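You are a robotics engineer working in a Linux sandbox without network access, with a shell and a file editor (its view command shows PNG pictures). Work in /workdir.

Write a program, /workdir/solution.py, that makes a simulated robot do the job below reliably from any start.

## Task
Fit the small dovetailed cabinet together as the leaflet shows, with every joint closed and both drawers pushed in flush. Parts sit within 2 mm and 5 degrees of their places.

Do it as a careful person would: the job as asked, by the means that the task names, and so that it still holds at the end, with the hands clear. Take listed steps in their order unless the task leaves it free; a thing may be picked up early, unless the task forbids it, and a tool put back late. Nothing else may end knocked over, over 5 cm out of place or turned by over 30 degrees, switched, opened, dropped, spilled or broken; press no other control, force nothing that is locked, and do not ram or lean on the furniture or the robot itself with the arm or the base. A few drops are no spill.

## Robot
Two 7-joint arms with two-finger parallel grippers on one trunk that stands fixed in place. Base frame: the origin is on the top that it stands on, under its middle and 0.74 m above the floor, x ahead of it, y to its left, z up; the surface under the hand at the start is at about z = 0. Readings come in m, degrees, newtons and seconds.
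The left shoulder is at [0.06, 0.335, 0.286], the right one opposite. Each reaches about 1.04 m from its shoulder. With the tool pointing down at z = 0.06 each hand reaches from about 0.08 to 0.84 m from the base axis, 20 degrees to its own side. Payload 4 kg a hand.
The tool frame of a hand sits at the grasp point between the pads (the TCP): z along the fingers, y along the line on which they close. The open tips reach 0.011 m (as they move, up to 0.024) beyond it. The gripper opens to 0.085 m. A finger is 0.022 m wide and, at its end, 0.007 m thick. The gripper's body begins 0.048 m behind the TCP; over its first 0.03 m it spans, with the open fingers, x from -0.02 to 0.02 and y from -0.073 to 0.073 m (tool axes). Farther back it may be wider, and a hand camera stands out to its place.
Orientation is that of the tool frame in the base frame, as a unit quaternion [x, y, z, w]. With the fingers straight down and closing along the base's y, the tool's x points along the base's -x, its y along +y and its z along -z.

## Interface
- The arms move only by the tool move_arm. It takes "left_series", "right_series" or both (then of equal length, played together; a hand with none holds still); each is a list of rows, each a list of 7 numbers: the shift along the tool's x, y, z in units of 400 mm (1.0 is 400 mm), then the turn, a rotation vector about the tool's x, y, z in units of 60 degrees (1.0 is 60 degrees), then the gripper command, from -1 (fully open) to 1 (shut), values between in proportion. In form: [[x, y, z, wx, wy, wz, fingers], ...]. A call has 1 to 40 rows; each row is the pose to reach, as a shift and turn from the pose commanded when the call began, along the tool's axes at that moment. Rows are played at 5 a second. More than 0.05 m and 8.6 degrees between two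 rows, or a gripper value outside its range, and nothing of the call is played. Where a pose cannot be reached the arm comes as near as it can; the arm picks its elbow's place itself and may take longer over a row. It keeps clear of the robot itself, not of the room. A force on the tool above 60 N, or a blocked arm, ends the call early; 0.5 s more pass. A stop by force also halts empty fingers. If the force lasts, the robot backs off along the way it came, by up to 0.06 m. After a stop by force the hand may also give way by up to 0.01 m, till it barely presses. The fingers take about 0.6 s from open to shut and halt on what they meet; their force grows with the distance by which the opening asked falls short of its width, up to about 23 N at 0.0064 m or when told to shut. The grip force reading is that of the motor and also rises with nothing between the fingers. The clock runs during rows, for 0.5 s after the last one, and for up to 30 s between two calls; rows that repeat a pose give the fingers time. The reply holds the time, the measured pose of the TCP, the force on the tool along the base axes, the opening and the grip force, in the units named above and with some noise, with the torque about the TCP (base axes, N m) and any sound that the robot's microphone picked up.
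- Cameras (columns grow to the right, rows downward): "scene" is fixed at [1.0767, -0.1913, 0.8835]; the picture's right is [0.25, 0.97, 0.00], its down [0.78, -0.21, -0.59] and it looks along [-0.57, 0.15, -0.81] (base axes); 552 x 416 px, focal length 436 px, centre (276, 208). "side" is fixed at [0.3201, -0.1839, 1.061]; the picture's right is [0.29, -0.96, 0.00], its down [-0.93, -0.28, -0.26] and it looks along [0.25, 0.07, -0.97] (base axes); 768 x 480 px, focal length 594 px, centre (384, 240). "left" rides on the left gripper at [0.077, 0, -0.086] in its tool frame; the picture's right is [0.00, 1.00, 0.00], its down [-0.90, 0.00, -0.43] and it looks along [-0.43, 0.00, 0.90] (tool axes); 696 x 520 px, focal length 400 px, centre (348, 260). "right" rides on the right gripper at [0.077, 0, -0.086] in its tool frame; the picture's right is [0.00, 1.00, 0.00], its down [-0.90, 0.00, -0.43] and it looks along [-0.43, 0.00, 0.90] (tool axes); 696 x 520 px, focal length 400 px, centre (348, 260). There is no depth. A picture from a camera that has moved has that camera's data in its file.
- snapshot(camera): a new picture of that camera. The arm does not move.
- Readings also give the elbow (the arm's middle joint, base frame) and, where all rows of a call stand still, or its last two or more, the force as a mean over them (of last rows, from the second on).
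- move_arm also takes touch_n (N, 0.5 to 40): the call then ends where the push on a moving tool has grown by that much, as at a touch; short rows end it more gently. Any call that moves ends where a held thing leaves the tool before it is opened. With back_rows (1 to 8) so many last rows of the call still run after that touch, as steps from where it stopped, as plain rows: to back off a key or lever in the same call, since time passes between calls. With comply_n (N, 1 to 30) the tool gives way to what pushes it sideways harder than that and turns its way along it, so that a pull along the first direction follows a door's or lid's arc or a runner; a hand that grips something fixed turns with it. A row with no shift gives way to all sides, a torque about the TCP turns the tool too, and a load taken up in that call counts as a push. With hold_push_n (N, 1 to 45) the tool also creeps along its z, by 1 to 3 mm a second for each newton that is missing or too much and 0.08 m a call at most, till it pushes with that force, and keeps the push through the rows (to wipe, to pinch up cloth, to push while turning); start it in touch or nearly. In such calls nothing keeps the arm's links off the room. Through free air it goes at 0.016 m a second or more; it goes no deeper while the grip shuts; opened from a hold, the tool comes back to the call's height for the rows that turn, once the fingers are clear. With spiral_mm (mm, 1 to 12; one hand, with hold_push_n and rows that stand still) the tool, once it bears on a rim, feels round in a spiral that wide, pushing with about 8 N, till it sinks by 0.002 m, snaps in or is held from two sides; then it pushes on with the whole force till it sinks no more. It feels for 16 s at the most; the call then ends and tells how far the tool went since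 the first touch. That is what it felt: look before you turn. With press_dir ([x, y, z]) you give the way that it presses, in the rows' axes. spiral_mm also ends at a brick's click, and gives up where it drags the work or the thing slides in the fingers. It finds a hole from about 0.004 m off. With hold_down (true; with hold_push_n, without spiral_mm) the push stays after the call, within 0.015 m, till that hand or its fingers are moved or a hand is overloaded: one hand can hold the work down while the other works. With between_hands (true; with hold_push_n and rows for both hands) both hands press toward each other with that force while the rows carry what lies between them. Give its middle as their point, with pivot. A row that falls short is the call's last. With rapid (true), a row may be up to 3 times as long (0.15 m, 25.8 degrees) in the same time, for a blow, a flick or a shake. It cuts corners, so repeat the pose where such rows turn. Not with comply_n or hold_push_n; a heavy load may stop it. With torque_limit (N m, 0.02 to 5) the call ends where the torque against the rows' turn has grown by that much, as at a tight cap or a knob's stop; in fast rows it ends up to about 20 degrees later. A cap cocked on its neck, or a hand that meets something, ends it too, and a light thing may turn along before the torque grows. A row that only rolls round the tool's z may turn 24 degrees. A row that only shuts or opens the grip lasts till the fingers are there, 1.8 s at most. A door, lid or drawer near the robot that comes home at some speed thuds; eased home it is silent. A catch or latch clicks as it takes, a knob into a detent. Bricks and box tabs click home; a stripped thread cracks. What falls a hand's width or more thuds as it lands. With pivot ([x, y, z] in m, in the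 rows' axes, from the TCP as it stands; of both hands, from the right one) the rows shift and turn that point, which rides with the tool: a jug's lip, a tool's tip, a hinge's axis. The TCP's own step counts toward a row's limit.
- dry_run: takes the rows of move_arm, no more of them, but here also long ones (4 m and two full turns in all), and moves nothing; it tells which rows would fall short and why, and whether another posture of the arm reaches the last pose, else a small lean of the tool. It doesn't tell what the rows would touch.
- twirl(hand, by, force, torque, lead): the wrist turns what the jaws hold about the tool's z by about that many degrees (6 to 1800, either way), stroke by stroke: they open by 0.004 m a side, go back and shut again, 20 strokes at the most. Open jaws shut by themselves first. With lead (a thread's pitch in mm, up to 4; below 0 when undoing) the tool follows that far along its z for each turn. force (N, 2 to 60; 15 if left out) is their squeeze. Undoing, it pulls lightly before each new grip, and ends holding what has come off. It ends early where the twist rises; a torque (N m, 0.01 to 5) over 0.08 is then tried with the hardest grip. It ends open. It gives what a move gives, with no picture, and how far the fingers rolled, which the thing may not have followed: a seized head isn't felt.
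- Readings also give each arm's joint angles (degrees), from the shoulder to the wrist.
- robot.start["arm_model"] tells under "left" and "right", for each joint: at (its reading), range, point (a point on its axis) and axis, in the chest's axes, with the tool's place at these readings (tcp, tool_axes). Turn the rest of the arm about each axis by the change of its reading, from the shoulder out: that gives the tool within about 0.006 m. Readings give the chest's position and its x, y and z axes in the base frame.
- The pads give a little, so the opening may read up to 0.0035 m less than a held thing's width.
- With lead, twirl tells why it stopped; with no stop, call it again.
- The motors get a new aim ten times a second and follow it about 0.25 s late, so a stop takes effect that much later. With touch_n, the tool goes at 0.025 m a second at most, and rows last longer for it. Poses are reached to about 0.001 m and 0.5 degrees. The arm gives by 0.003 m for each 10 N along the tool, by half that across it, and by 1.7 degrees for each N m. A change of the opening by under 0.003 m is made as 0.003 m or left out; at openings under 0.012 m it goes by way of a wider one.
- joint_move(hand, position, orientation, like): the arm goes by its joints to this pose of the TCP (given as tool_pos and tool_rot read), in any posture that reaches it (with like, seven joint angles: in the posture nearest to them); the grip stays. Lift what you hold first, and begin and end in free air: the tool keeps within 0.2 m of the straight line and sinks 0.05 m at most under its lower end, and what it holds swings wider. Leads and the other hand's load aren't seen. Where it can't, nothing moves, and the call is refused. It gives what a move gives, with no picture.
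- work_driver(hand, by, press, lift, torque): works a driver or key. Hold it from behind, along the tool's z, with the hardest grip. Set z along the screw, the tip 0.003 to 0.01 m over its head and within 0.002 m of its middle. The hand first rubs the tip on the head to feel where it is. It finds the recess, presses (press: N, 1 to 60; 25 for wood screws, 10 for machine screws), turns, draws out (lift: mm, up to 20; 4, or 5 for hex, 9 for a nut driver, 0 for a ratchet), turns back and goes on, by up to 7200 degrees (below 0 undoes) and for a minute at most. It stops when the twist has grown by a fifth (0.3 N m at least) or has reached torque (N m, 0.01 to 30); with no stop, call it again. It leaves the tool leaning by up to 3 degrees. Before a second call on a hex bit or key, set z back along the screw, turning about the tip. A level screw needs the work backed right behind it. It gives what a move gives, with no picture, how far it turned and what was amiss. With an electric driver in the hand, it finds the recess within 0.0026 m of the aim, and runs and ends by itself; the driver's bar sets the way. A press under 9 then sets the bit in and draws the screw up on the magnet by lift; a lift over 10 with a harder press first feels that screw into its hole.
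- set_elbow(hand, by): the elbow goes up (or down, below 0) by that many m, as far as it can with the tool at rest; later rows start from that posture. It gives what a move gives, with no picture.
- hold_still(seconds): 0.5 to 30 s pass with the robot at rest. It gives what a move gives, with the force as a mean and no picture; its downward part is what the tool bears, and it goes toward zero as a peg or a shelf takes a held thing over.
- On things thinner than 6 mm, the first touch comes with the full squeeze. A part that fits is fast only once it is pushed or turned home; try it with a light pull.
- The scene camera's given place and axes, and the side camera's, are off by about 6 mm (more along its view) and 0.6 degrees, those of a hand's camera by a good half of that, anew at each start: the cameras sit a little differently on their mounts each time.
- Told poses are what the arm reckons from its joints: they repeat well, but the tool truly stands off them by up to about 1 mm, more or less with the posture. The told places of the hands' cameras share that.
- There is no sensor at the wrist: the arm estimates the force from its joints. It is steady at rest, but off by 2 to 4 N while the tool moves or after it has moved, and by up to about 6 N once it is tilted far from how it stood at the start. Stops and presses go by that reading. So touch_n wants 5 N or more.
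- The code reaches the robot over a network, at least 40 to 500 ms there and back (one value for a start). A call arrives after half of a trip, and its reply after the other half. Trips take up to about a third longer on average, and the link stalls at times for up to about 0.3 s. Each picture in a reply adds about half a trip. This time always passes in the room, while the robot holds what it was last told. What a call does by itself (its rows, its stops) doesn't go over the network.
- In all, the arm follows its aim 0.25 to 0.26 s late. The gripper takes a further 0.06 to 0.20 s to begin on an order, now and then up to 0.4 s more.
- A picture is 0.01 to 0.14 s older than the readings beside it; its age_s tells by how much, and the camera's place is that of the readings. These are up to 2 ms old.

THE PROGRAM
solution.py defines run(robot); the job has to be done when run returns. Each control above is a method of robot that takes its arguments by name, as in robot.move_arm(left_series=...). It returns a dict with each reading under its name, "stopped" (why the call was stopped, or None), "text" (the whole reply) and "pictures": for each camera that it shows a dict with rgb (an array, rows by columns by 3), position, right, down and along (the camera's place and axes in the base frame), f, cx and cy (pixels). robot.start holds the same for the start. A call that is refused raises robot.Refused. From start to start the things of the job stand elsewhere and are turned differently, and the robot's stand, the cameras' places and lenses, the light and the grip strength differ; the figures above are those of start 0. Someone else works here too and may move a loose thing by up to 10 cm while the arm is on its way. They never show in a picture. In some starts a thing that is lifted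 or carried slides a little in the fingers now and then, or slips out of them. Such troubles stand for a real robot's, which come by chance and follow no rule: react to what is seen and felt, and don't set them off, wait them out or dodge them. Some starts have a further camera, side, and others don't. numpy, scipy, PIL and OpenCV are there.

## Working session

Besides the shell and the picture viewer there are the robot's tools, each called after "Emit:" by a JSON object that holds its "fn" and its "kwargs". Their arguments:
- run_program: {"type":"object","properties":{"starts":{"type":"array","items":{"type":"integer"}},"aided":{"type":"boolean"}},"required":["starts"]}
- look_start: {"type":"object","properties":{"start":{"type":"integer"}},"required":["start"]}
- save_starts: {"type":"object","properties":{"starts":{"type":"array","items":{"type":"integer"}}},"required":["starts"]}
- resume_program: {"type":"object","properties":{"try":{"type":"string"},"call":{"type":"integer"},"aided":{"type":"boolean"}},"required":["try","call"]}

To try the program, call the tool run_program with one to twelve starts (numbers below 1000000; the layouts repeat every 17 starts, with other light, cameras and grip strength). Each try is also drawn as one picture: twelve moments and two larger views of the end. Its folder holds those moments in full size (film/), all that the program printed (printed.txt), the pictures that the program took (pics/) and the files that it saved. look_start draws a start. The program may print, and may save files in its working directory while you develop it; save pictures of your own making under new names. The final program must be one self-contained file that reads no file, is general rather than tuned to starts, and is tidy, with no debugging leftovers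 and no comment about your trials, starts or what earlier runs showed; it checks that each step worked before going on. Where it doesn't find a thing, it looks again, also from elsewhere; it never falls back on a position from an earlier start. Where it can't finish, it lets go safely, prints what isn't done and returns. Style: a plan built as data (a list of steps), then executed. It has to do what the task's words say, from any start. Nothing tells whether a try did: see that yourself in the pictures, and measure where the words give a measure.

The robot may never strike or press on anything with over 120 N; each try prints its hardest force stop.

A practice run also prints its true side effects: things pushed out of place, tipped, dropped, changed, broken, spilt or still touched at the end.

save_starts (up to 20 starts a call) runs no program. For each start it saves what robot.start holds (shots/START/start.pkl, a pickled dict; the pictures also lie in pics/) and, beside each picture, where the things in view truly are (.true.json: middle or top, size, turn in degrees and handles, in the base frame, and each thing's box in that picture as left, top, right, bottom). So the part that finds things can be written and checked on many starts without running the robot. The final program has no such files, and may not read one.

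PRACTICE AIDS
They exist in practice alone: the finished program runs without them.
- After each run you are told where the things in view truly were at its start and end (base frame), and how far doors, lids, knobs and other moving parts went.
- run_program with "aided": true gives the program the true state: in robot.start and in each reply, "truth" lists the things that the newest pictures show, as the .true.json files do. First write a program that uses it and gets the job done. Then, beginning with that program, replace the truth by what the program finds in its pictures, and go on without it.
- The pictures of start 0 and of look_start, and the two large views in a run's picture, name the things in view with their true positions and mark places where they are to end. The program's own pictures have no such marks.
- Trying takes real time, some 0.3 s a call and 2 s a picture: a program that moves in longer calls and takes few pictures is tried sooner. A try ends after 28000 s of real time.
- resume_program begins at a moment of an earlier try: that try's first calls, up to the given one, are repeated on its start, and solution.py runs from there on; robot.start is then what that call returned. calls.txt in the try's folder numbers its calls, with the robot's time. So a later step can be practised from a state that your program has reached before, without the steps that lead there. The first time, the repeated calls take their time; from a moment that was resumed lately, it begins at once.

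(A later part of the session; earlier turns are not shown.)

```bash
cd /workdir && cat src/a_shapes.py
```

```text
"""Fit the dovetailed cabinet together with two arms and their hand cameras.

Lengths are in mm, angles in degrees, forces in N and poses are 4 x 4 matrices in the base frame.
The cabinet's own axes are x along its length, y toward its back and z up.
"""
import contextlib
import copy
import functools
import itertools
from collections import Counter, namedtuple

import cv2
import numpy as np
from numpy.linalg import inv, norm
from scipy.optimize import least_squares
from scipy.sparse.csgraph import dijkstra
from scipy.spatial import cKDTree
from scipy.spatial.transform import Rotation


class Trouble(Exception):
    """An action could not be done or did not have its effect."""


class Refusal(Trouble):
    """The robot would not begin a move."""


def first(candidates):
    """The first candidate that is something, or None."""
    return next(filter(None, candidates), None)


# ---------------------------------------------------------------------------------- poses

X, Y, Z = np.eye(3)


def frame(position, axes=np.eye(3)):
    result = np.zeros(np.broadcast_shapes(np.shape(position)[:-1], np.shape(axes)[:-2]) + (4, 4))
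    result[..., :3, :3], result[..., :3, 3], result[..., 3, 3] = axes, position, 1
    return result


def pose(x=0., y=0., z=0., rx=0., ry=0., rz=0.):
    return frame((x, y, z), Rotation.from_rotvec((rx, ry, rz), degrees=True).as_matrix())


def twist(motion):
    """The six numbers that pose() turns into this motion."""
    return np.r_[motion[:3, 3], Rotation.from_matrix(motion[:3, :3]).as_rotvec(degrees=True)]


def gap(one, other):
    """Distance and angle between two poses."""
    change = twist(inv(one) @ other)
    return norm(change[:3]), norm(change[3:])


def carry(motion, points):
    return points @ np.swapaxes(motion[..., :3, :3], -1, -2) + motion[..., None, :3, 3]


def unit(vectors):
    return vectors / np.maximum(norm(vectors, axis=-1, keepdims=True), 1e-9)


def spin(axis, angles):
    """Rotations about a coordinate axis by angles in radians."""
    i, j = (axis + 1) % 3, (axis + 2) % 3
    result = np.zeros(np.shape(angles) + (3, 3))
    result[..., axis, axis] = 1
    result[..., i, i] = result[..., j, j] = np.cos(angles)
    result[..., j, i], result[..., i, j] = np.sin(angles), -np.sin(angles)
    return result


def rigid(axes):
    return Rotation.from_matrix(axes).as_matrix()


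def heading_of(direction):
    return np.degrees(np.arctan2(direction[1], direction[0]))


HALF_TURNS = [pose(), pose(rz=180), pose(rx=180), pose(ry=180)]


# --------------------------------------------------------------------------------- shapes

TABLE, WALNUT, MAPLE, CHERRY, BLACK, OAK, PAPER, OTHER = range(8)


class Prism:
    """A convex solid through some outlines, each given with its level along one axis."""

    def __init__(self, sections, material, axis=2, rounded=False):
        count, bands = len(sections[0][1]), len(sections) - 1
        self.corners = np.vstack([np.insert(np.array(outline, float), axis, level, axis=1) for level, outline in sections])
        self.material, self.rounded, self.faces, self.edges = material, rounded, [], []
        for base, i in itertools.product(range(0, bands * count, count), range(count)):
            a, b = base + i, base + (i + 1) % count
            self.faces.append([a, b, b + count, a + count])
            self.edges += [(a, b, a, a - count if base else -2), (b, b + count, a, b)]
        self.edges += [(a + count, b + count, a, -1) for a, b, *_ in self.faces[-count:]]
        self.faces += [list(range(count)), list(range(-count, 0))]
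        a, b, c = self.corners[[face[:3] for face in self.faces]].transpose(1, 0, 2)
        normals = unit(np.cross(b - a, c - a))
        normals *= np.sign((normals * (a - self.corners.mean(0))).sum(1))[:, None]
        self.planes = np.c_[normals, (normals * a).sum(1)]

    def edge_samples(self, step):
        """For each sample its place, the stretch of edge that it stands for, and the normals on either side."""
        for number, (a, b, one, other) in enumerate(self.edges):
            start, whole = self.corners[a], self.corners[b] - self.corners[a]
            count = int(max(norm(whole) / step + 1, 0 if self.rounded else min(norm(whole), 4)))
            for share in (np.arange(count) + 0.5) / count:
                yield (start + share * whole, whole / count, self.planes[one, :3], self.planes[other, :3]), number

    def face_samples(self, step):
        for index, face in enumerate(self.faces):
            corners, normal = self.corners[face], self.planes[index, :3]
            axes = np.array([unit(corners[1] - corners[0]), np.cross(normal, unit(corners[1] - corners[0]))])
            others = np.delete(self.planes, index, axis=0)
            for offset in itertools.product(*(spaced(size - 2, step) for size in np.ptp(corners @ axes.T, axis=0))):
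                point = corners.mean(0) + offset @ axes
                if (others[:, :3] @ point < others[:, 3] - 0.1).all():
                    yield point, normal


def spaced(length, step):
    count = max(1, int(length / step) + 1)
    return (np.arange(count) - (count - 1) / 2) * step


def drawn_out(outline, levels, material, **options):
    return Prism([(level, outline) for level in levels], material, **options)


def block(xs, ys, zs, material):
    return drawn_out([(xs[0], ys[0]), (xs[1], ys[0]), (xs[1], ys[1]), (xs[0], ys[1])], zs, material)


def circle(u, v, radius):
    return [(u + radius * np.cos(a), v + radius * np.sin(a)) for a in np.radians(np.arange(15, 360, 30))]


def both(half):
    return -half, half


class Shape:
    """Prisms joined into one body, with sample points on its creases and on its faces."""

    def __init__(self, prisms, step=2., boxes=None):
        most = max(len(prism.planes) for prism in prisms)
        self.planes = np.array([np.resize(prism.planes, (most, 4)) for prism in prisms])
        self.boxes = np.array(boxes or [(prism.corners.min(0), prism.corners.max(0)) for prism in prisms])
        self.corners = np.vstack([prism.corners for prism in prisms])
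        self.low, self.high = self.boxes[:, 0].min(0), self.boxes[:, 1].max(0)
        self.materials = np.array([prism.material for prism in prisms])

        edges = [(sample, number * len(prisms) + index, prism.rounded)
                 for index, prism in enumerate(prisms) for sample, number in prism.edge_samples(step)]
        samples, line, rounded = (np.array(values) for values in zip(*edges))
        point, stretch, one, other = samples.transpose(1, 0, 2)
        along = unit(stretch)
        ring = np.array([self.material_at(point + 0.1 * (np.cos(a) * one + np.sin(a) * np.cross(along, one)))
                         for a in np.radians(np.arange(22.5, 360, 45))])
        air = (ring < 0).sum(0)
        flat = (air == 4) & ((ring == ring.max(0)).sum(0) == 4) & ~rounded
        keep = (air > 0) & (air < 8) & ~flat
        self.edge, self.stretch, self.line, self.rounded = point[keep], stretch[keep], line[keep], rounded[keep]
        self.flanks = np.stack([one, other], axis=1)[keep]

        faces = [(sample, prism.material) for prism in prisms for sample in prism.face_samples(2 * step)]
        point, normal = np.array([sample for sample, _ in faces]).transpose(1, 0, 2)
        keep = self.material_at(point + 0.01 * normal) < 0
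        self.face, self.facing = point[keep], normal[keep]
        self.material = np.array([material for _, material in faces])[keep]

    def material_at(self, points):
        inside = (np.einsum('spi,ni->nsp', self.planes[..., :3], points) < self.planes[..., 3]).all(2)
        return np.where(inside, self.materials, -1).max(1)

    def hides(self, points, eye):
        """Which points the body hides from an eye, all in its own frame."""
        rays, centre = eye - points, (self.low + self.high) / 2
        share = (((centre - points) * rays).sum(1) / (rays * rays).sum(1)).clip(0, 1)
        near = norm(points + share[:, None] * rays - centre, axis=1) < norm(self.high - centre)
        normals, offsets = self.planes[..., :3], self.planes[..., 3] - 0.05
        heights = offsets - np.einsum('spi,ni->nsp', normals, points[near])
        slopes = normals @ eye - offsets + heights + 1e-9
        enter = np.where(slopes < 0, heights / slopes, 0).max(2).clip(0, None)
        leave = np.where(slopes > 0, heights / slopes, 1).min(2).clip(None, 1)
        near[near] = (leave - enter > 1e-4).any(1)
        return near


def board(groove_floor):
    """Bottom or top: a walnut board with two tails at each end and a groove that stops short of the back."""
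    prisms = [block(both(4.55), (19.55, 30), both(5), WALNUT), block(both(4.55), (-30, 19.55), groove_floor, WALNUT)]
    for sx in both(1):
        prisms.append(block((sx * 4.55, sx * 59.6), both(30), both(5), WALNUT))
        for sy in both(1):
            tail = np.array([(59.6, 6.05), (70, 4.25), (70, 25.75), (59.6, 24.05)]) * (sx, sy)
            prisms.append(drawn_out(tail, both(5), WALNUT))
    return prisms


def holes(y, top):
    return [drawn_out(circle(x, y, 3.5), (top - 1, top + 0.02), OTHER) for x in both(22)]


def side():
    prisms = [block(both(5), (-30, 19.45), both(19.9), MAPLE), block(both(5), (24.1, 30), both(19.9), MAPLE),
              block((-0.9, 5), (19.45, 24.1), both(19.9), MAPLE)]
    for heights in ((19.9, 29.65), (-29.65, -19.9)):
        prisms.append(drawn_out([(-5, -5.45), (5, -3.8), (5, 3.8), (-5, 5.45)], heights, MAPLE))
        prisms += [drawn_out([(-5, s * 24.6), (5, s * 26.1), (5, s * 30), (-5, s * 30)], heights, MAPLE) for s in both(1)]
    return prisms


def drawer():
    prisms = [block(both(27.55), (-18, -12.15), both(19.5), CHERRY), block(both(23.55), (26.3, 30), both(19.5), MAPLE),
              block(both(23.55), (-12.15, 26.3), (-19.5, -18), MAPLE), block(both(23.55), (-12.15, 26.3), (-18, -15.5), OTHER),
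              drawn_out(circle(0, 0, 6.1), (-30.4, -25), OTHER, axis=1, rounded=True),
              drawn_out(circle(0, 0, 2.3), (-25, -18), OTHER, axis=1, rounded=True)]
    for s in both(1):
        wall = [(s * 27.25, -12.15), (s * 27.25, 29), (s * 26.25, 30), (s * 23.55, 30), (s * 23.55, -12.15)]
        prisms.append(drawn_out(wall, both(19.5), MAPLE))
    return prisms


def handle():
    def section(radius):
        centres = [(3, 11.5), (-3, 11.5), (-3, 7.5), (3, 7.5)]
        return [(y + radius * np.cos(a), z + radius * np.sin(a)) for quarter, (y, z) in enumerate(centres)
                for a in np.radians(90 * quarter + np.array([0, 30, 60, 90]))]

    ends = [(-36, 0.3), (-35.6, 1.5), (-34.5, 2.6), (-33, 3)]
    prisms = [Prism([(x, section(radius)) for x, radius in ends + [(-x, radius) for x, radius in ends[::-1]]],
                    BLACK, axis=0, rounded=True)]
    for x in both(22):
        prisms += [Prism([(-7.3, circle(x, 0, 5.55)), (4.5, circle(x, 0, 4.5))], BLACK, rounded=True),
                   drawn_out(circle(x, 0, 2.9), (-14.5, -7.3), MAPLE, rounded=True)]
    return prisms


def jig():
    stops = [block((s * 71.3, s * 84.6), both(18.2), (9, 15), MAPLE) for s in both(1)]
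    return stops + [block(both(100.5), both(60.5), (0, 9), OAK), block(both(42.3), (31.3, 44.6), (9, 15), MAPLE)]


def leaflet():
    return [drawn_out([(-96.5, 0), (-94.5, 0), (59, 265), (57, 265)], both(210), PAPER, axis=0)]


SHAPES = {
    'jig': Shape(jig()),
    'wide rack': Shape([block(both(80), both(42), (0, 18), OAK)]),
    'long rack': Shape([block(both(80), (-64, 20), (0, 18), OAK)] + holes(-44, 18)),
    'leaflet': Shape(leaflet(), step=6., boxes=[[(-210, -97 + 0.58 * z, 0), (210, 97, z + 15)] for z in range(0, 265, 15)]),
    'wall': Shape([block(both(2000), (0, 500), both(2000), OTHER)], step=2000.),
    'bottom': Shape(board((-5, 1.65))),
    'side': Shape(side()),
    'back panel': Shape([block(both(63.5), both(1.9), both(19.85), CHERRY)]),
    'divider': Shape([block(both(3.85), both(24.3), both(22.8), CHERRY)]),
    'top': Shape(board((-1.65, 5)) + holes(0, 5)),
    'handle': Shape(handle()),
    'drawer': Shape(drawer()),
}


Mouth = namedtuple('Mouth', 'frame size beside contrast')
Mouth.__doc__ = """Where a groove comes out of a face: a frame with z outward, the half size of a patch there,
where wood lies beside it, and by how much the two differ at least."""

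MOUTHS = {
    'top': [Mouth(pose(y=-30, z=-3.2, rx=90), (2.5, 0.4), ((-10, 0), (10, 0)), 0.2)],
    'side': [Mouth(pose(ry=turn) @ pose(s * 3, 21.6, 19.9), (0.9, 1), ((-s * 5.5, 0), (0, -6)), 0.4) for s, turn in ((-1, 0), (1, 180))],
}


class Thing:
    """Something on the table. Its rest is a pose in which it lies level, wherever that is, or None if it lies askew.

    It may stand in a fixture. A fitted part has a home in the cabinet, and the jig as its fixture unless it is crooked.
    A doubtful thing may have been moved, a lost one has been, and of one that is not oriented it is not known yet
    which way its groove runs.
    """

    def __init__(self, kind, at, rest=np.eye(4)):
        self.kind, self.shape, self.pose, self.rest = kind, SHAPES[kind], at, rest
        self.fixture = self.home = self.origin = None
        self.doubtful, self.lost, self.oriented = False, False, kind not in MOUTHS

    def lose(self):
        self.doubtful, self.lost, self.oriented = True, True, self.kind not in MOUTHS
        self.rest = self.fixture = self.home = None

    @property
    def centre(self):
        return self.pose[:3, 3]

    def surrounds(self, point):
        local = carry(inv(self.pose), point)
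        return ((local > self.shape.boxes[:, 0].min(0) - 3) & (local < self.shape.boxes[:, 1].max(0) + 3)).all()

    @contextlib.contextmanager
    def moved_to(self, at):
        """Think of the thing as lying somewhere else for a while."""
        real, self.pose = self.pose, at
        try:
            yield
        finally:
            self.pose = real

    def hides(self, points, eye):
        local = carry(inv(self.pose), np.vstack([points, eye]))
        return self.shape.hides(local[:-1], local[-1])

    def overlap(self, others):
        """The share of its surface that would lie inside other things or under the table."""
        points = carry(self.levelled(), self.shape.face - 1.5 * self.shape.facing)[::3]
        inside = points[:, 2] < -1
        for other in others:
            inside |= other.shape.material_at(carry(inv(other.pose), points)) >= 0
        return inside.mean()

    def levelled(self):
        """Its pose without any error in height and tilt."""
        if self.rest is None:
            return self.pose
        axes = (self.pose @ inv(self.rest))[:3, :3]
        heading = np.degrees(np.arctan2(axes[1, 0] - axes[0, 1], axes[0, 0] + axes[1, 1]))
        return frame((*self.centre[:2], self.rest[2, 3]), (pose(rz=heading) @ self.rest)[:3, :3])
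```

```bash
cd /workdir && cat src/b_vision.py
```

```text
# --------------------------------------------------------------------------------- vision

CAMERA = pose(76.9, 0, -86.3, ry=-25.5) @ pose(rz=90)

# Upward faces against the table: mean and spread of log(red / green), log(blue / green) and log(green).
COLOURS = {
    TABLE: ((0, 0, 0), (.03, .04, .25)),
    WALNUT: ((.115, .095, -.42), (.04, .05, .18)),
    MAPLE: ((-.10, .08, .38), (.04, .04, .14)),
    CHERRY: ((.18, .02, -.17), (.045, .05, .16)),
    BLACK: ((-.08, .19, -.77), (.06, .08, .28)),
    OAK: ((-.04, .05, -.13), (.025, .03, .22)),
    PAPER: ((-.18, .24, .40), (.04, .04, .18)),
}

Group = namedtuple('Group', 'things frame spread')
Group.__doc__ = """Things that may be off together, and by how much along and about the axes of a frame."""


class Lens:
    """What a hand camera's told data leave out: how it sits on its mount and how bright edges bleed."""

    def __init__(self):
        self.origin, self.mount, self.bleed = np.zeros(3), np.eye(4), -0.15
        self.table_colour, self.calibrated = None, False


class View:
    """A picture from a hand camera, and for each pixel the range up to which the robot is not in the way."""

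    def __init__(self, picture, lens):
        axes = rigid(np.array([picture[name] for name in ('right', 'down', 'along')]).T)
        self.told, self.lens = frame(1000 * np.array(picture['position']) - lens.origin, axes), lens
        self.hand = self.told @ inv(CAMERA)
        self.focal, self.middle = picture['f'], np.array([picture['cx'], picture['cy']]) - 0.5
        self.rgb = np.asarray(picture['rgb'], np.float32) / 255
        self.light = cv2.GaussianBlur(self.rgb ** 2.2, (0, 0), 0.6)
        self.range = np.zeros(self.rgb.shape[:2], np.float32)
        self.range[5:-5, 5:-5] = np.inf

    @property
    def pose(self):
        return self.told @ self.lens.mount

    def free(self):
        return self.range == np.inf

    def likeness(self):
        """For each material a picture of how well each pixel has its colour, from 0 to 1."""
        red, green, blue = np.log(cv2.GaussianBlur(self.rgb, (0, 0), 0.7) + 0.015).transpose(2, 0, 1)
        colour = np.dstack([red - green, blue - green, green])
        if self.lens.table_colour is None:
            shown, table = colour[self.free][::7], np.array([0.25, -0.32, -0.72])
            for width in (2, 2, 1.5, 1, 1):
                weights = np.exp(-np.square((shown - table) / (width * np.array([.06, .06, .5]))).sum(1))
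                table = np.average(shown, axis=0, weights=weights + 1e-12)
            self.lens.table_colour = table
        colour -= self.lens.table_colour
        alike = np.float32([np.exp(-np.square((colour - mean) / spread).sum(2) / 8) for mean, spread in COLOURS.values()])
        alike[PAPER] = cv2.morphologyEx(alike[PAPER], cv2.MORPH_CLOSE, np.ones((41, 41), np.uint8))
        return alike

    def project(self, points):
        local = (points - self.pose[:3, 3]) @ self.pose[:3, :3]
        return local[..., :2] / np.maximum(local[..., 2:], 1) * self.focal + self.middle, local

    def rays(self, columns, rows):
        return unit(np.c_[(np.c_[columns, rows] - self.middle) / self.focal, np.ones(len(rows))]) @ self.pose[:3, :3].T

    def ranges(self, spheres):
        """For each pixel about how far away it meets one of the spheres."""
        centres, radii = spheres[:, :3] - self.pose[:3, 3], spheres[:, 3] * 1.1 + 1.5
        centres, radii = centres[outside := norm(centres, axis=1) > radii], radii[outside]
        height, width = self.range.shape
        rows, columns = np.mgrid[1:height + 1:3, 1:width + 1:3]
        along = self.rays(columns.ravel(), rows.ravel()) @ centres.T
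        ranges = np.where(along > np.sqrt(np.square(centres).sum(1) - radii ** 2), along - radii, np.inf).min(1)
        return ranges.reshape(rows.shape).repeat(3, 0).repeat(3, 1)[:height, :width]

    def mask(self, own, window, others):
        """Mask out the camera's own arm but for a window in it, and what lies behind the rest of the robot."""
        covered = np.uint8(self.ranges(own) < np.inf)
        cv2.fillConvexPoly(covered, self.project(window)[0].round().astype(np.int32), 0)
        self.range = np.where(covered, 0, np.minimum(self.range, self.ranges(others)))

    @staticmethod
    def pick(image, pixels):
        columns, rows = np.moveaxis((pixels + 0.5).astype(int), -1, 0)
        return image[rows.clip(0, image.shape[0] - 1), columns.clip(0, image.shape[1] - 1)]

    def sees(self, points, things):
        pixels, local = self.project(points)
        seen = (self.pick(self.range, pixels) > norm(local, axis=1)) & (points[:, 2] > -3)
        for thing in things:
            seen[seen] = ~thing.hides(points[seen], self.pose[:3, 3])
        return seen

    def share_of(self, material, points, things):
        """How well the points have a material's colour, or 0 if hardly any of them show."""
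        seen = self.sees(points, things)
        return self.pick(self.likeness[material], self.project(points[seen])[0]).mean() if seen.mean() > 0.4 else 0

    def edges_in_sight(self, thing, things):
        """Indices of the thing's edge samples that show; of round parts only the outline does."""
        shape = thing.shape
        rays = unit((inv(thing.pose) @ self.pose)[:3, 3] - shape.edge)
        facing = np.einsum('nfi,ni->nf', shape.flanks, rays)
        index = np.flatnonzero((~shape.rounded | (facing.prod(1) < 0)) & (abs((rays * unit(shape.stretch)).sum(1)) < 0.97))
        return index[self.sees(carry(thing.pose, shape.edge[index]), things)]

    def outline(self, thing, index):
        """Edge samples in the base frame and in the picture, their normals there, and their weights.

        A long edge counts for no more than a short one, since it is off as a whole if it is off at all.
        """
        points, line = carry(thing.pose, thing.shape.edge[index]), thing.shape.line[index]
        pixels = self.project(points)[0]
        stretch = self.project(points + thing.shape.stretch[index] @ thing.pose[:3, :3].T)[0] - pixels
        lengths = norm(stretch, axis=1)
        return points, pixels, unit(stretch)[:, ::-1] * (1, -1), lengths / np.bincount(line, lengths)[line].clip(20, None)

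    def ridges(self):
        """For eight directions a picture of how near each pixel is to a clear edge with that normal, from 0 to 1."""
        shade = cv2.GaussianBlur(255 * self.rgb, (0, 0), 1)
        across, down, result = cv2.Sobel(shade, -1, 1, 0) / 8, cv2.Sobel(shade, -1, 0, 1) / 8, []
        for angle in np.arange(8) * np.pi / 8:
            normal, along = (norm(across * np.cos(a) + down * np.sin(a), axis=2) for a in (angle, angle + np.pi / 2))
            clear = ((normal - 1.5 * along - 2) / 5).clip(0, 1).astype(np.float32)
            result.append(cv2.GaussianBlur(cv2.dilate(clear, np.ones((5, 5))), (0, 0), 2.5))
        return np.array(result)

    def rough_match(self, shape, poses):
        """For many poses of a shape at once, roughly what share of its edges the picture has."""
        index = np.random.default_rng(0).permutation(len(shape.edge))
        index = index[np.bincount(shape.line)[shape.line[index]] * np.linspace(0, 1, len(index)) < 3]
        edge, stretch, flanks = shape.edge[index], shape.stretch[index], shape.flanks[index]
        eyes = (inv(poses) @ self.pose)[:, :3, 3]
        facing = np.einsum('nfi,pi->pnf', flanks, eyes) > (flanks * edge[:, None]).sum(2)
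        (pixels, local), (ends, _) = (self.project(carry(poses, points)) for points in (edge, edge + stretch))
        seen = np.where(shape.rounded[index], facing.sum(2) == 1, facing.any(2)) & (self.pick(self.range, pixels) > abs(local[..., 2]))
        turn = np.round(np.arctan2(*np.moveaxis((ends - pixels) * (-1, 1), -1, 0)) * 8 / np.pi).astype(int) % 8
        columns, rows = np.moveaxis((pixels + 0.5).astype(int).clip(0, np.array(self.range.shape[::-1]) - 1), -1, 0)
        return (seen * self.ridges[turn, rows, columns]).sum(1) / (seen.sum(1) + 0.05 * len(index))

    def nearest_edges(self, pixels, normals, reach):
        """For each sample: how far along its normal the likeliest edge lies, its strength and its contrast."""
        steps = np.arange(-reach - 1, reach + 1.01, 0.5)
        profile = 0
        for aside in range(-2, 3):
            spots = (pixels + aside * normals[:, ::-1] * (1, -1))[:, None] + steps[:, None] * normals[:, None]
            profile = profile + cv2.remap(self.light, spots.astype(np.float32), None, cv2.INTER_CUBIC) / 5
        shade = 255 * profile.clip(0, None) ** (1 / 2.2)
        slope, strength = (norm(values[:, 2:] - values[:, :-2], axis=2) for values in (profile, shade))
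        steps, rows = steps[1:-1], np.arange(len(pixels))
        peak = np.pad((slope[:, 1:-1] >= slope[:, :-2]) & (slope[:, 1:-1] > slope[:, 2:]), ((0, 0), (1, 1)))
        merit = peak * np.sqrt(strength) * np.exp(-(steps / reach) ** 2)
        best = merit.argmax(1).clip(1, len(steps) - 2)
        before, at, after = (slope[rows, best + k] for k in (-1, 0, 1))
        offset = steps[best] + 0.25 * (before - after) / np.minimum(before - 2 * at + after, -1e-9)
        behind, ahead = (shade[rows, (best + k).clip(0, len(steps) + 1)].mean(1) for k in (-2, 4))
        found = merit.max(1) > 0
        return offset * found, strength[rows, best] * found, (ahead - behind) / (ahead + behind + 1)


def crowded(pixels, normals):
    """Which samples have a different edge so close beside them that the two blur together."""
    pairs = cKDTree(pixels).query_pairs(4., output_type='ndarray').T
    result = np.zeros(len(pixels), bool)
    for one, other in (pairs, pairs[::-1]):
        across = abs(((pixels[other] - pixels[one]) * normals[one]).sum(1))
        result[one[(across > 0.3) & (across < 3.2) & (abs((normals[one] * normals[other]).sum(1)) > 0.7)]] = True
    return result


def fit(views, groups, scenery, reaches=(8, 5, 3, 2, 2), lens=None):
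    """Move the groups, and if given the lens, till the things' edges lie on the edges in the views."""
    things = list(dict.fromkeys(thing for group in groups for thing in group.things))
    blockers = list(dict.fromkeys(things + list(scenery)))
    spreads = [value for group in groups for value in group.spread] + [6, 6, 8, .6, .6, .6, .3] * bool(lens)
    prior, total = 1 / np.square(spreads), np.zeros(len(spreads))
    for count, reach in enumerate(reaches):
        if count % 2 == 0:
            sight = {(view, thing): view.edges_in_sight(thing, blockers) for view in views for thing in things}
        parts = [part for view in views for part in edge_equations(view, things, sight, groups, reach, lens)]
        if not parts:
            return
        slopes, offsets, trust = (np.concatenate(values) for values in zip(*parts))
        change = np.zeros(len(total))
        for softness in np.linspace(reach, max(reach / 5, 0.35), 8):
            weighted = slopes.T * trust / (1 + ((offsets - slopes @ change) / softness) ** 2)
            change = np.linalg.solve(weighted @ slopes + np.diag(prior), weighted @ offsets - prior * total)
        total += change
        for index, group in enumerate(groups):
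            motion = group.frame @ pose(*change[6 * index:6 * index + 6]) @ inv(group.frame)
            for thing in group.things:
                thing.pose = motion @ thing.pose
        if lens:
            lens.mount, lens.bleed = lens.mount @ pose(*change[-7:-1]), lens.bleed + change[-1]


def edge_equations(view, things, sight, groups, reach, lens):
    """How each unknown moves each edge sample along its normal, how far it should move, and its weight."""
    shown = [thing for thing in things if len(sight[view, thing])]
    if not shown:
        return
    owner = np.repeat(np.arange(len(shown)), [len(sight[view, thing]) for thing in shown])
    points, pixels, normals, weights = (np.concatenate(values) for values in
                                        zip(*(view.outline(thing, sight[view, thing]) for thing in shown)))
    offsets, strength, contrast = view.nearest_edges(pixels, normals, reach)
    local = view.project(points)[1]
    pull = np.c_[normals, -(normals * local[:, :2]).sum(1) / local[:, 2]] * view.focal / local[:, 2:]
    columns = []
    for group in groups:
        member = np.array([thing in group.things for thing in shown])[owner, None]
        push = member * (pull @ view.pose[:3, :3].T @ group.frame[:3, :3])
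        columns += [push, np.radians(np.cross(carry(inv(group.frame), points), push))]
    if lens:
        columns += [-pull, -np.radians(np.cross(local, pull)), -contrast[:, None]]
    trust = 12 * weights * ((strength - 3) / 12).clip(0, 1) * np.where(crowded(pixels, normals), 0.1, 1)
    yield np.hstack(columns), offsets + view.lens.bleed * contrast, trust


def reconcile(views, sightings, things, lens):
    """Set the lens and move the things over the table so that each view shows their corners at the sighted pixels."""
    corners, centre = carry(things[0].pose, things[0].shape.corners), frame(things[0].centre)

    def motion(values):
        return centre @ pose(*values[6:8], rz=values[8]) @ inv(centre)

    def misses(values):
        lens.mount, moved = pose(*values[:6]), carry(motion(values), corners)
        return np.concatenate([values / (6, 6, 8, .6, .6, .6, 10, 10, 3)]
                              + [(view.project(moved)[0] - pixels).ravel() / 4 for view, pixels in zip(views, sightings)])

    best = least_squares(misses, np.zeros(9)).x
    lens.mount = pose(*best[:6])
    for thing in things:
        thing.pose = motion(best) @ thing.pose


def placings(places):
    """Poses from rows of x, y, z, two tilts and a heading."""
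    angles = np.radians(places[..., 3:])
    return frame(places[..., :3], spin(2, angles[..., 2]) @ spin(0, angles[..., 0]) @ spin(1, angles[..., 1]))


class Pattern:
    """The colours that some things show from above, in a level frame at their most telling patch."""

    def __init__(self, *things):
        points, normals, materials = (np.concatenate(values) for values in zip(*(
            (carry(thing.pose, thing.shape.face), thing.shape.facing @ thing.pose[:3, :3].T, thing.shape.material)
            for thing in things)))
        up = (normals[:, 2] > 0.45) & (materials != OTHER)
        for thing in things:
            up[up] = ~thing.hides(points[up], 5000 * Z)
        points, normals, materials = points[up], normals[up], materials[up]
        self.key = next(material for material in (PAPER, WALNUT, CHERRY, BLACK, MAPLE) if material in materials)
        patch, slope = points[materials == self.key], unit(normals[materials == self.key].mean(0))
        anchor = patch[norm(patch - patch.mean(0), axis=1).argmin()]
        self.height, self.size = anchor[2], np.sqrt(np.linalg.eigvalsh(np.cov(patch.T)).clip(1, None))[1:]
        random, count = np.random.default_rng(0), int(50 + self.size[0])
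        around = patch[random.integers(len(patch), size=5000)] + random.normal(0, 4 + self.size[0] / 8, (5000, 3))
        around -= np.outer((around - anchor) @ slope, slope)
        self.border = around[cKDTree(patch).query(around)[0] > 5 + self.size[0] / 15][:count] - anchor
        self.patches = [(material, random.permutation(points[materials == material])[:count] - anchor)
                        for material in set(materials.tolist())]
        self.things, self.offset = things, frame(-anchor)

    def match(self, views, places):
        """How well the pictures have the pattern at each place, from 0 to 1."""
        poses, score = placings(places), 1
        for material, points in self.patches + [(None, self.border)]:
            points, agreed, shown = carry(poses, points), 0, 0
            for view in views:
                pixels = view.project(points)[0]
                alike = view.pick(view.likeness[self.key if material is None else material], pixels)
                free = view.pick(view.free, pixels)
                agreed, shown = agreed + free * (1 - alike if material is None else alike), shown + free
            share = np.where(shown, agreed / np.maximum(shown, 1), 0.03).sum(1) / np.where(shown, 1, 0.2).sum(1)
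            score = score * share ** (1 if material in (None, self.key) else 0.5)
        return score

    def seeds(self, view, scenery, pitch, lift):
        """Points so far over the pattern's height where the picture has its telling colour."""
        rays = view.rays(*np.nonzero((view.likeness[self.key] > 0.35) & view.free)[::-1])
        rays = rays[rays[:, 2] < -0.28]
        points = view.pose[:3, 3] + rays * ((self.height + lift - view.pose[2, 3]) / rays[:, 2:])
        points = points[np.unique(np.round(points[:, :2] / pitch), axis=0, return_index=True)[1]]
        return points[view.sees(points, scenery) & (norm(points, axis=1) < 1150)]

    def guesses(self, views, scenery, askew=False, count=5):
        """The things as they would stand at the best few distinct places: flat on the table, or else askew."""
        random, pitch = np.random.default_rng(0), max(2.5, self.size[0] / 4)
        seeds = np.vstack([self.seeds(view, scenery, pitch, lift) for view in views for lift in range(0, 1 + 72 * askew, 6)])
        for view in views if askew else ():
            seeds = seeds[view.pick(view.likeness[self.key] * view.free, view.project(seeds)[0]) > 0.2]
            seeds = seeds[view.sees(seeds - 3 * Z, scenery)]
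        seeds = random.permutation(seeds)[:2000]
        headings = np.arange(0, 360, 15) + random.uniform(0, 15, (len(seeds), 1))
        places = np.c_[np.repeat(seeds, 24, axis=0), random.normal(0, 16 * askew, (headings.size, 2)), headings.ravel()]
        scores, scatter = self.match(views, places), (pitch, pitch, pitch * askew, 8 * askew, 8 * askew, 7)
        for _ in range(count):
            if scores.max(initial=0) < 0.05:
                return
            best = places[scores.argmax()]
            scores[(norm((places - best)[:, :3], axis=1) < 3 * pitch + self.size[1] / 2)
                   & (np.cos(np.radians(places[:, 5] - best[5])) > 0.8)] = 0
            for scale in np.repeat((1.5, 1, 0.6, 0.35, 0.2), 1 + askew):
                tries = best + scale * random.normal(0, scatter, (200, 6))
                best = tries[self.match(views, tries).argsort()[-8:]].mean(0)
            yield [Thing(thing.kind, placings(best) @ self.offset @ thing.pose, None if askew else thing.pose) for thing in self.things]


def edge_evidence(views, things, scenery):
    """How many of the things' edges the pictures confirm, and how many are in sight."""
    blockers, confirmed, shown = list(dict.fromkeys(things + scenery)), 0, 0.5
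    for view, thing in itertools.product(views, things):
        if len(index := view.edges_in_sight(thing, blockers)):
            _, pixels, normals, weights = view.outline(thing, index)
            offsets, strength, _ = view.nearest_edges(pixels, normals, 2)
            confirmed += weights @ (((strength - 3) / 6).clip(0, 1) * np.exp(-(offsets / 1.2) ** 2))
            shown += weights.sum()
    return confirmed, shown


def edge_grade(views, things, scenery):
    return np.divide(*edge_evidence(views, things, scenery))


def hunt(views, thing, poses, spread, scenery, count=8, pivot=None):
    """Put the thing at the one of many poses that the views confirm best once it is fitted; returns that grade.

    Of poses that look alike, the one nearest to where the thing was wins.
    """
    def remoteness(at):
        return 0.004 * norm(carry(at, landmarks) - was, axis=-1).mean(-1)

    landmarks = np.array([thing.shape.low, thing.shape.high, thing.shape.low * (1, -1, 1)])
    was = carry(thing.pose, landmarks)
    scores = np.concatenate([sum(view.rough_match(thing.shape, batch) for view in views)
                             for batch in np.array_split(poses, len(poses) // 1000 + 1)]) - remoteness(poses)
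    corners, found = carry(poses, landmarks), []
    for _ in range(count):
        best = scores.argmax()
        scores[abs(corners - corners[best]).max((1, 2)) < 3] = -np.inf
        thing.pose = poses[best]
        fit(views, [Group([thing], frame(thing.centre) if pivot is None else pivot, spread)], scenery)
        found.append((edge_grade(views, [thing], scenery), thing.pose))
    grade, thing.pose = max(found, key=lambda entry: entry[0] - remoteness(entry[1]))
    return grade


def tilt_to_fit(views, thing, grade, scenery):
    """Let a thing lie askew if the views confirm that clearly better than its grade so far; returns the grade then."""
    level = thing.pose
    fit(views, [Group([thing], frame(thing.centre), (4, 4, 3, 8, 8, 5))], scenery, (8, 5, 3, 2, 2))
    if (askew := edge_grade(views, [thing], scenery)) > grade + 0.1:
        thing.rest = None
        return askew
    thing.pose = level
    return grade


def mouth_contrast(view, at, mouth, scenery):
    """How clearly there is a groove's mouth at this pose, where 1 or more is sure; None if that place does not show."""
    patch, colours = np.array(list(itertools.product((-1, 0, 1), repeat=2))) * mouth.size, []
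    if unit(view.pose[:3, 3] - at[:3, 3]) @ at[:3, 2] < 0.45:
        return None
    for middle in ((0, 0), *mouth.beside):
        points = carry(at, np.insert(patch + middle, 2, 0, axis=1))
        if not view.sees(points + 0.3 * at[:3, 2], scenery).all():
            return None
        pixels = view.project(points)[0][None].astype(np.float32)
        colours.append(np.log(cv2.remap(view.light, pixels, None, cv2.INTER_LINEAR).mean((0, 1)) ** (1 / 2.2) + 0.01))
    return abs(np.array(colours[1:]) - colours[0]).max(1).min() / mouth.contrast


def colour_grade(views, things, scenery):
    """How well the things' upward faces have their colours, material by material, and how much around them is table."""
    blockers, own, around = list(dict.fromkeys(things + scenery)), [], []
    ring = things[0].centre * (1, 1, 0) + np.insert(circle(0, 0, norm(things[0].shape.high) + 15), 2, 0, axis=1)
    for view in views:
        alike = view.likeness.transpose(1, 2, 0)
        around += list(view.pick(alike, view.project(ring[view.sees(ring, blockers)])[0])[:, [TABLE, OAK]].max(1))
        for thing in things:
            up = (thing.shape.facing @ thing.pose[2, :3] > 0.45) & (thing.shape.material != OTHER)
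            up[up] = view.sees(carry(thing.pose, thing.shape.face[up]), blockers)
            pixels, materials = view.project(carry(thing.pose, thing.shape.face[up]))[0], thing.shape.material[up]
            own += zip(materials, view.pick(alike, pixels)[np.arange(len(pixels)), materials])
    materials, likeness = np.reshape(own, (-1, 2)).T
    counts, sums = (np.bincount(materials.astype(int), weights, OTHER) for weights in (None, likeness))
    return (np.exp(np.average(np.log((sums + 1) / (counts + 2)), weights=counts.clip(1e-6, 40))),
            (sum(around) + 0.5) / (len(around) + 1))


Find = namedtuple('Find', 'support grade things')
Find.__doc__ = """Things as pictures seem to show them: by how many more edges speak for it than against, and by what share."""


def finds(patterns, views, scenery, askew=False, spread=(8, 8, 4, .5, .5, 5)):
    """Each way in which one of the patterns might be in the views."""
    def judged(things):
        (confirmed, shown), (own, around) = edge_evidence(views, things, scenery), colour_grade(views, things, scenery)
        confirmed *= min(1, own / 0.7) * min(1, around / 0.4) * (things[0].overlap(scenery) < 0.35)
        return Find(confirmed - 0.4 * shown, confirmed / shown, [copy.copy(thing) for thing in things])

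    shakes = placings(np.random.default_rng(0).normal(0, (2.5, 2.5, 2.5, 5, 5, 5), (2000, 6)))
    for pattern in patterns:
        for things in pattern.guesses(views, scenery, askew):
            if askew:
                hunt(views, things[0], things[0].pose @ shakes, (3, 3, 3, 5, 5, 5), scenery, count=2)
                yield judged(things)
            elif not any(other.surrounds(things[0].centre) for other in scenery):
                for reaches in ((4, 3, 2), (14, 10, 6, 3, 2)):
                    fit(views, [Group(things, frame(things[0].centre), spread)], scenery, reaches)
                    yield judged(things)


def best_of(candidates, least=0.6):
    """The things of the best supported find that has at least this grade, or None."""
    best = max((find for find in candidates if find.grade > least), key=lambda find: find.support, default=None)
    return best and best.things
```

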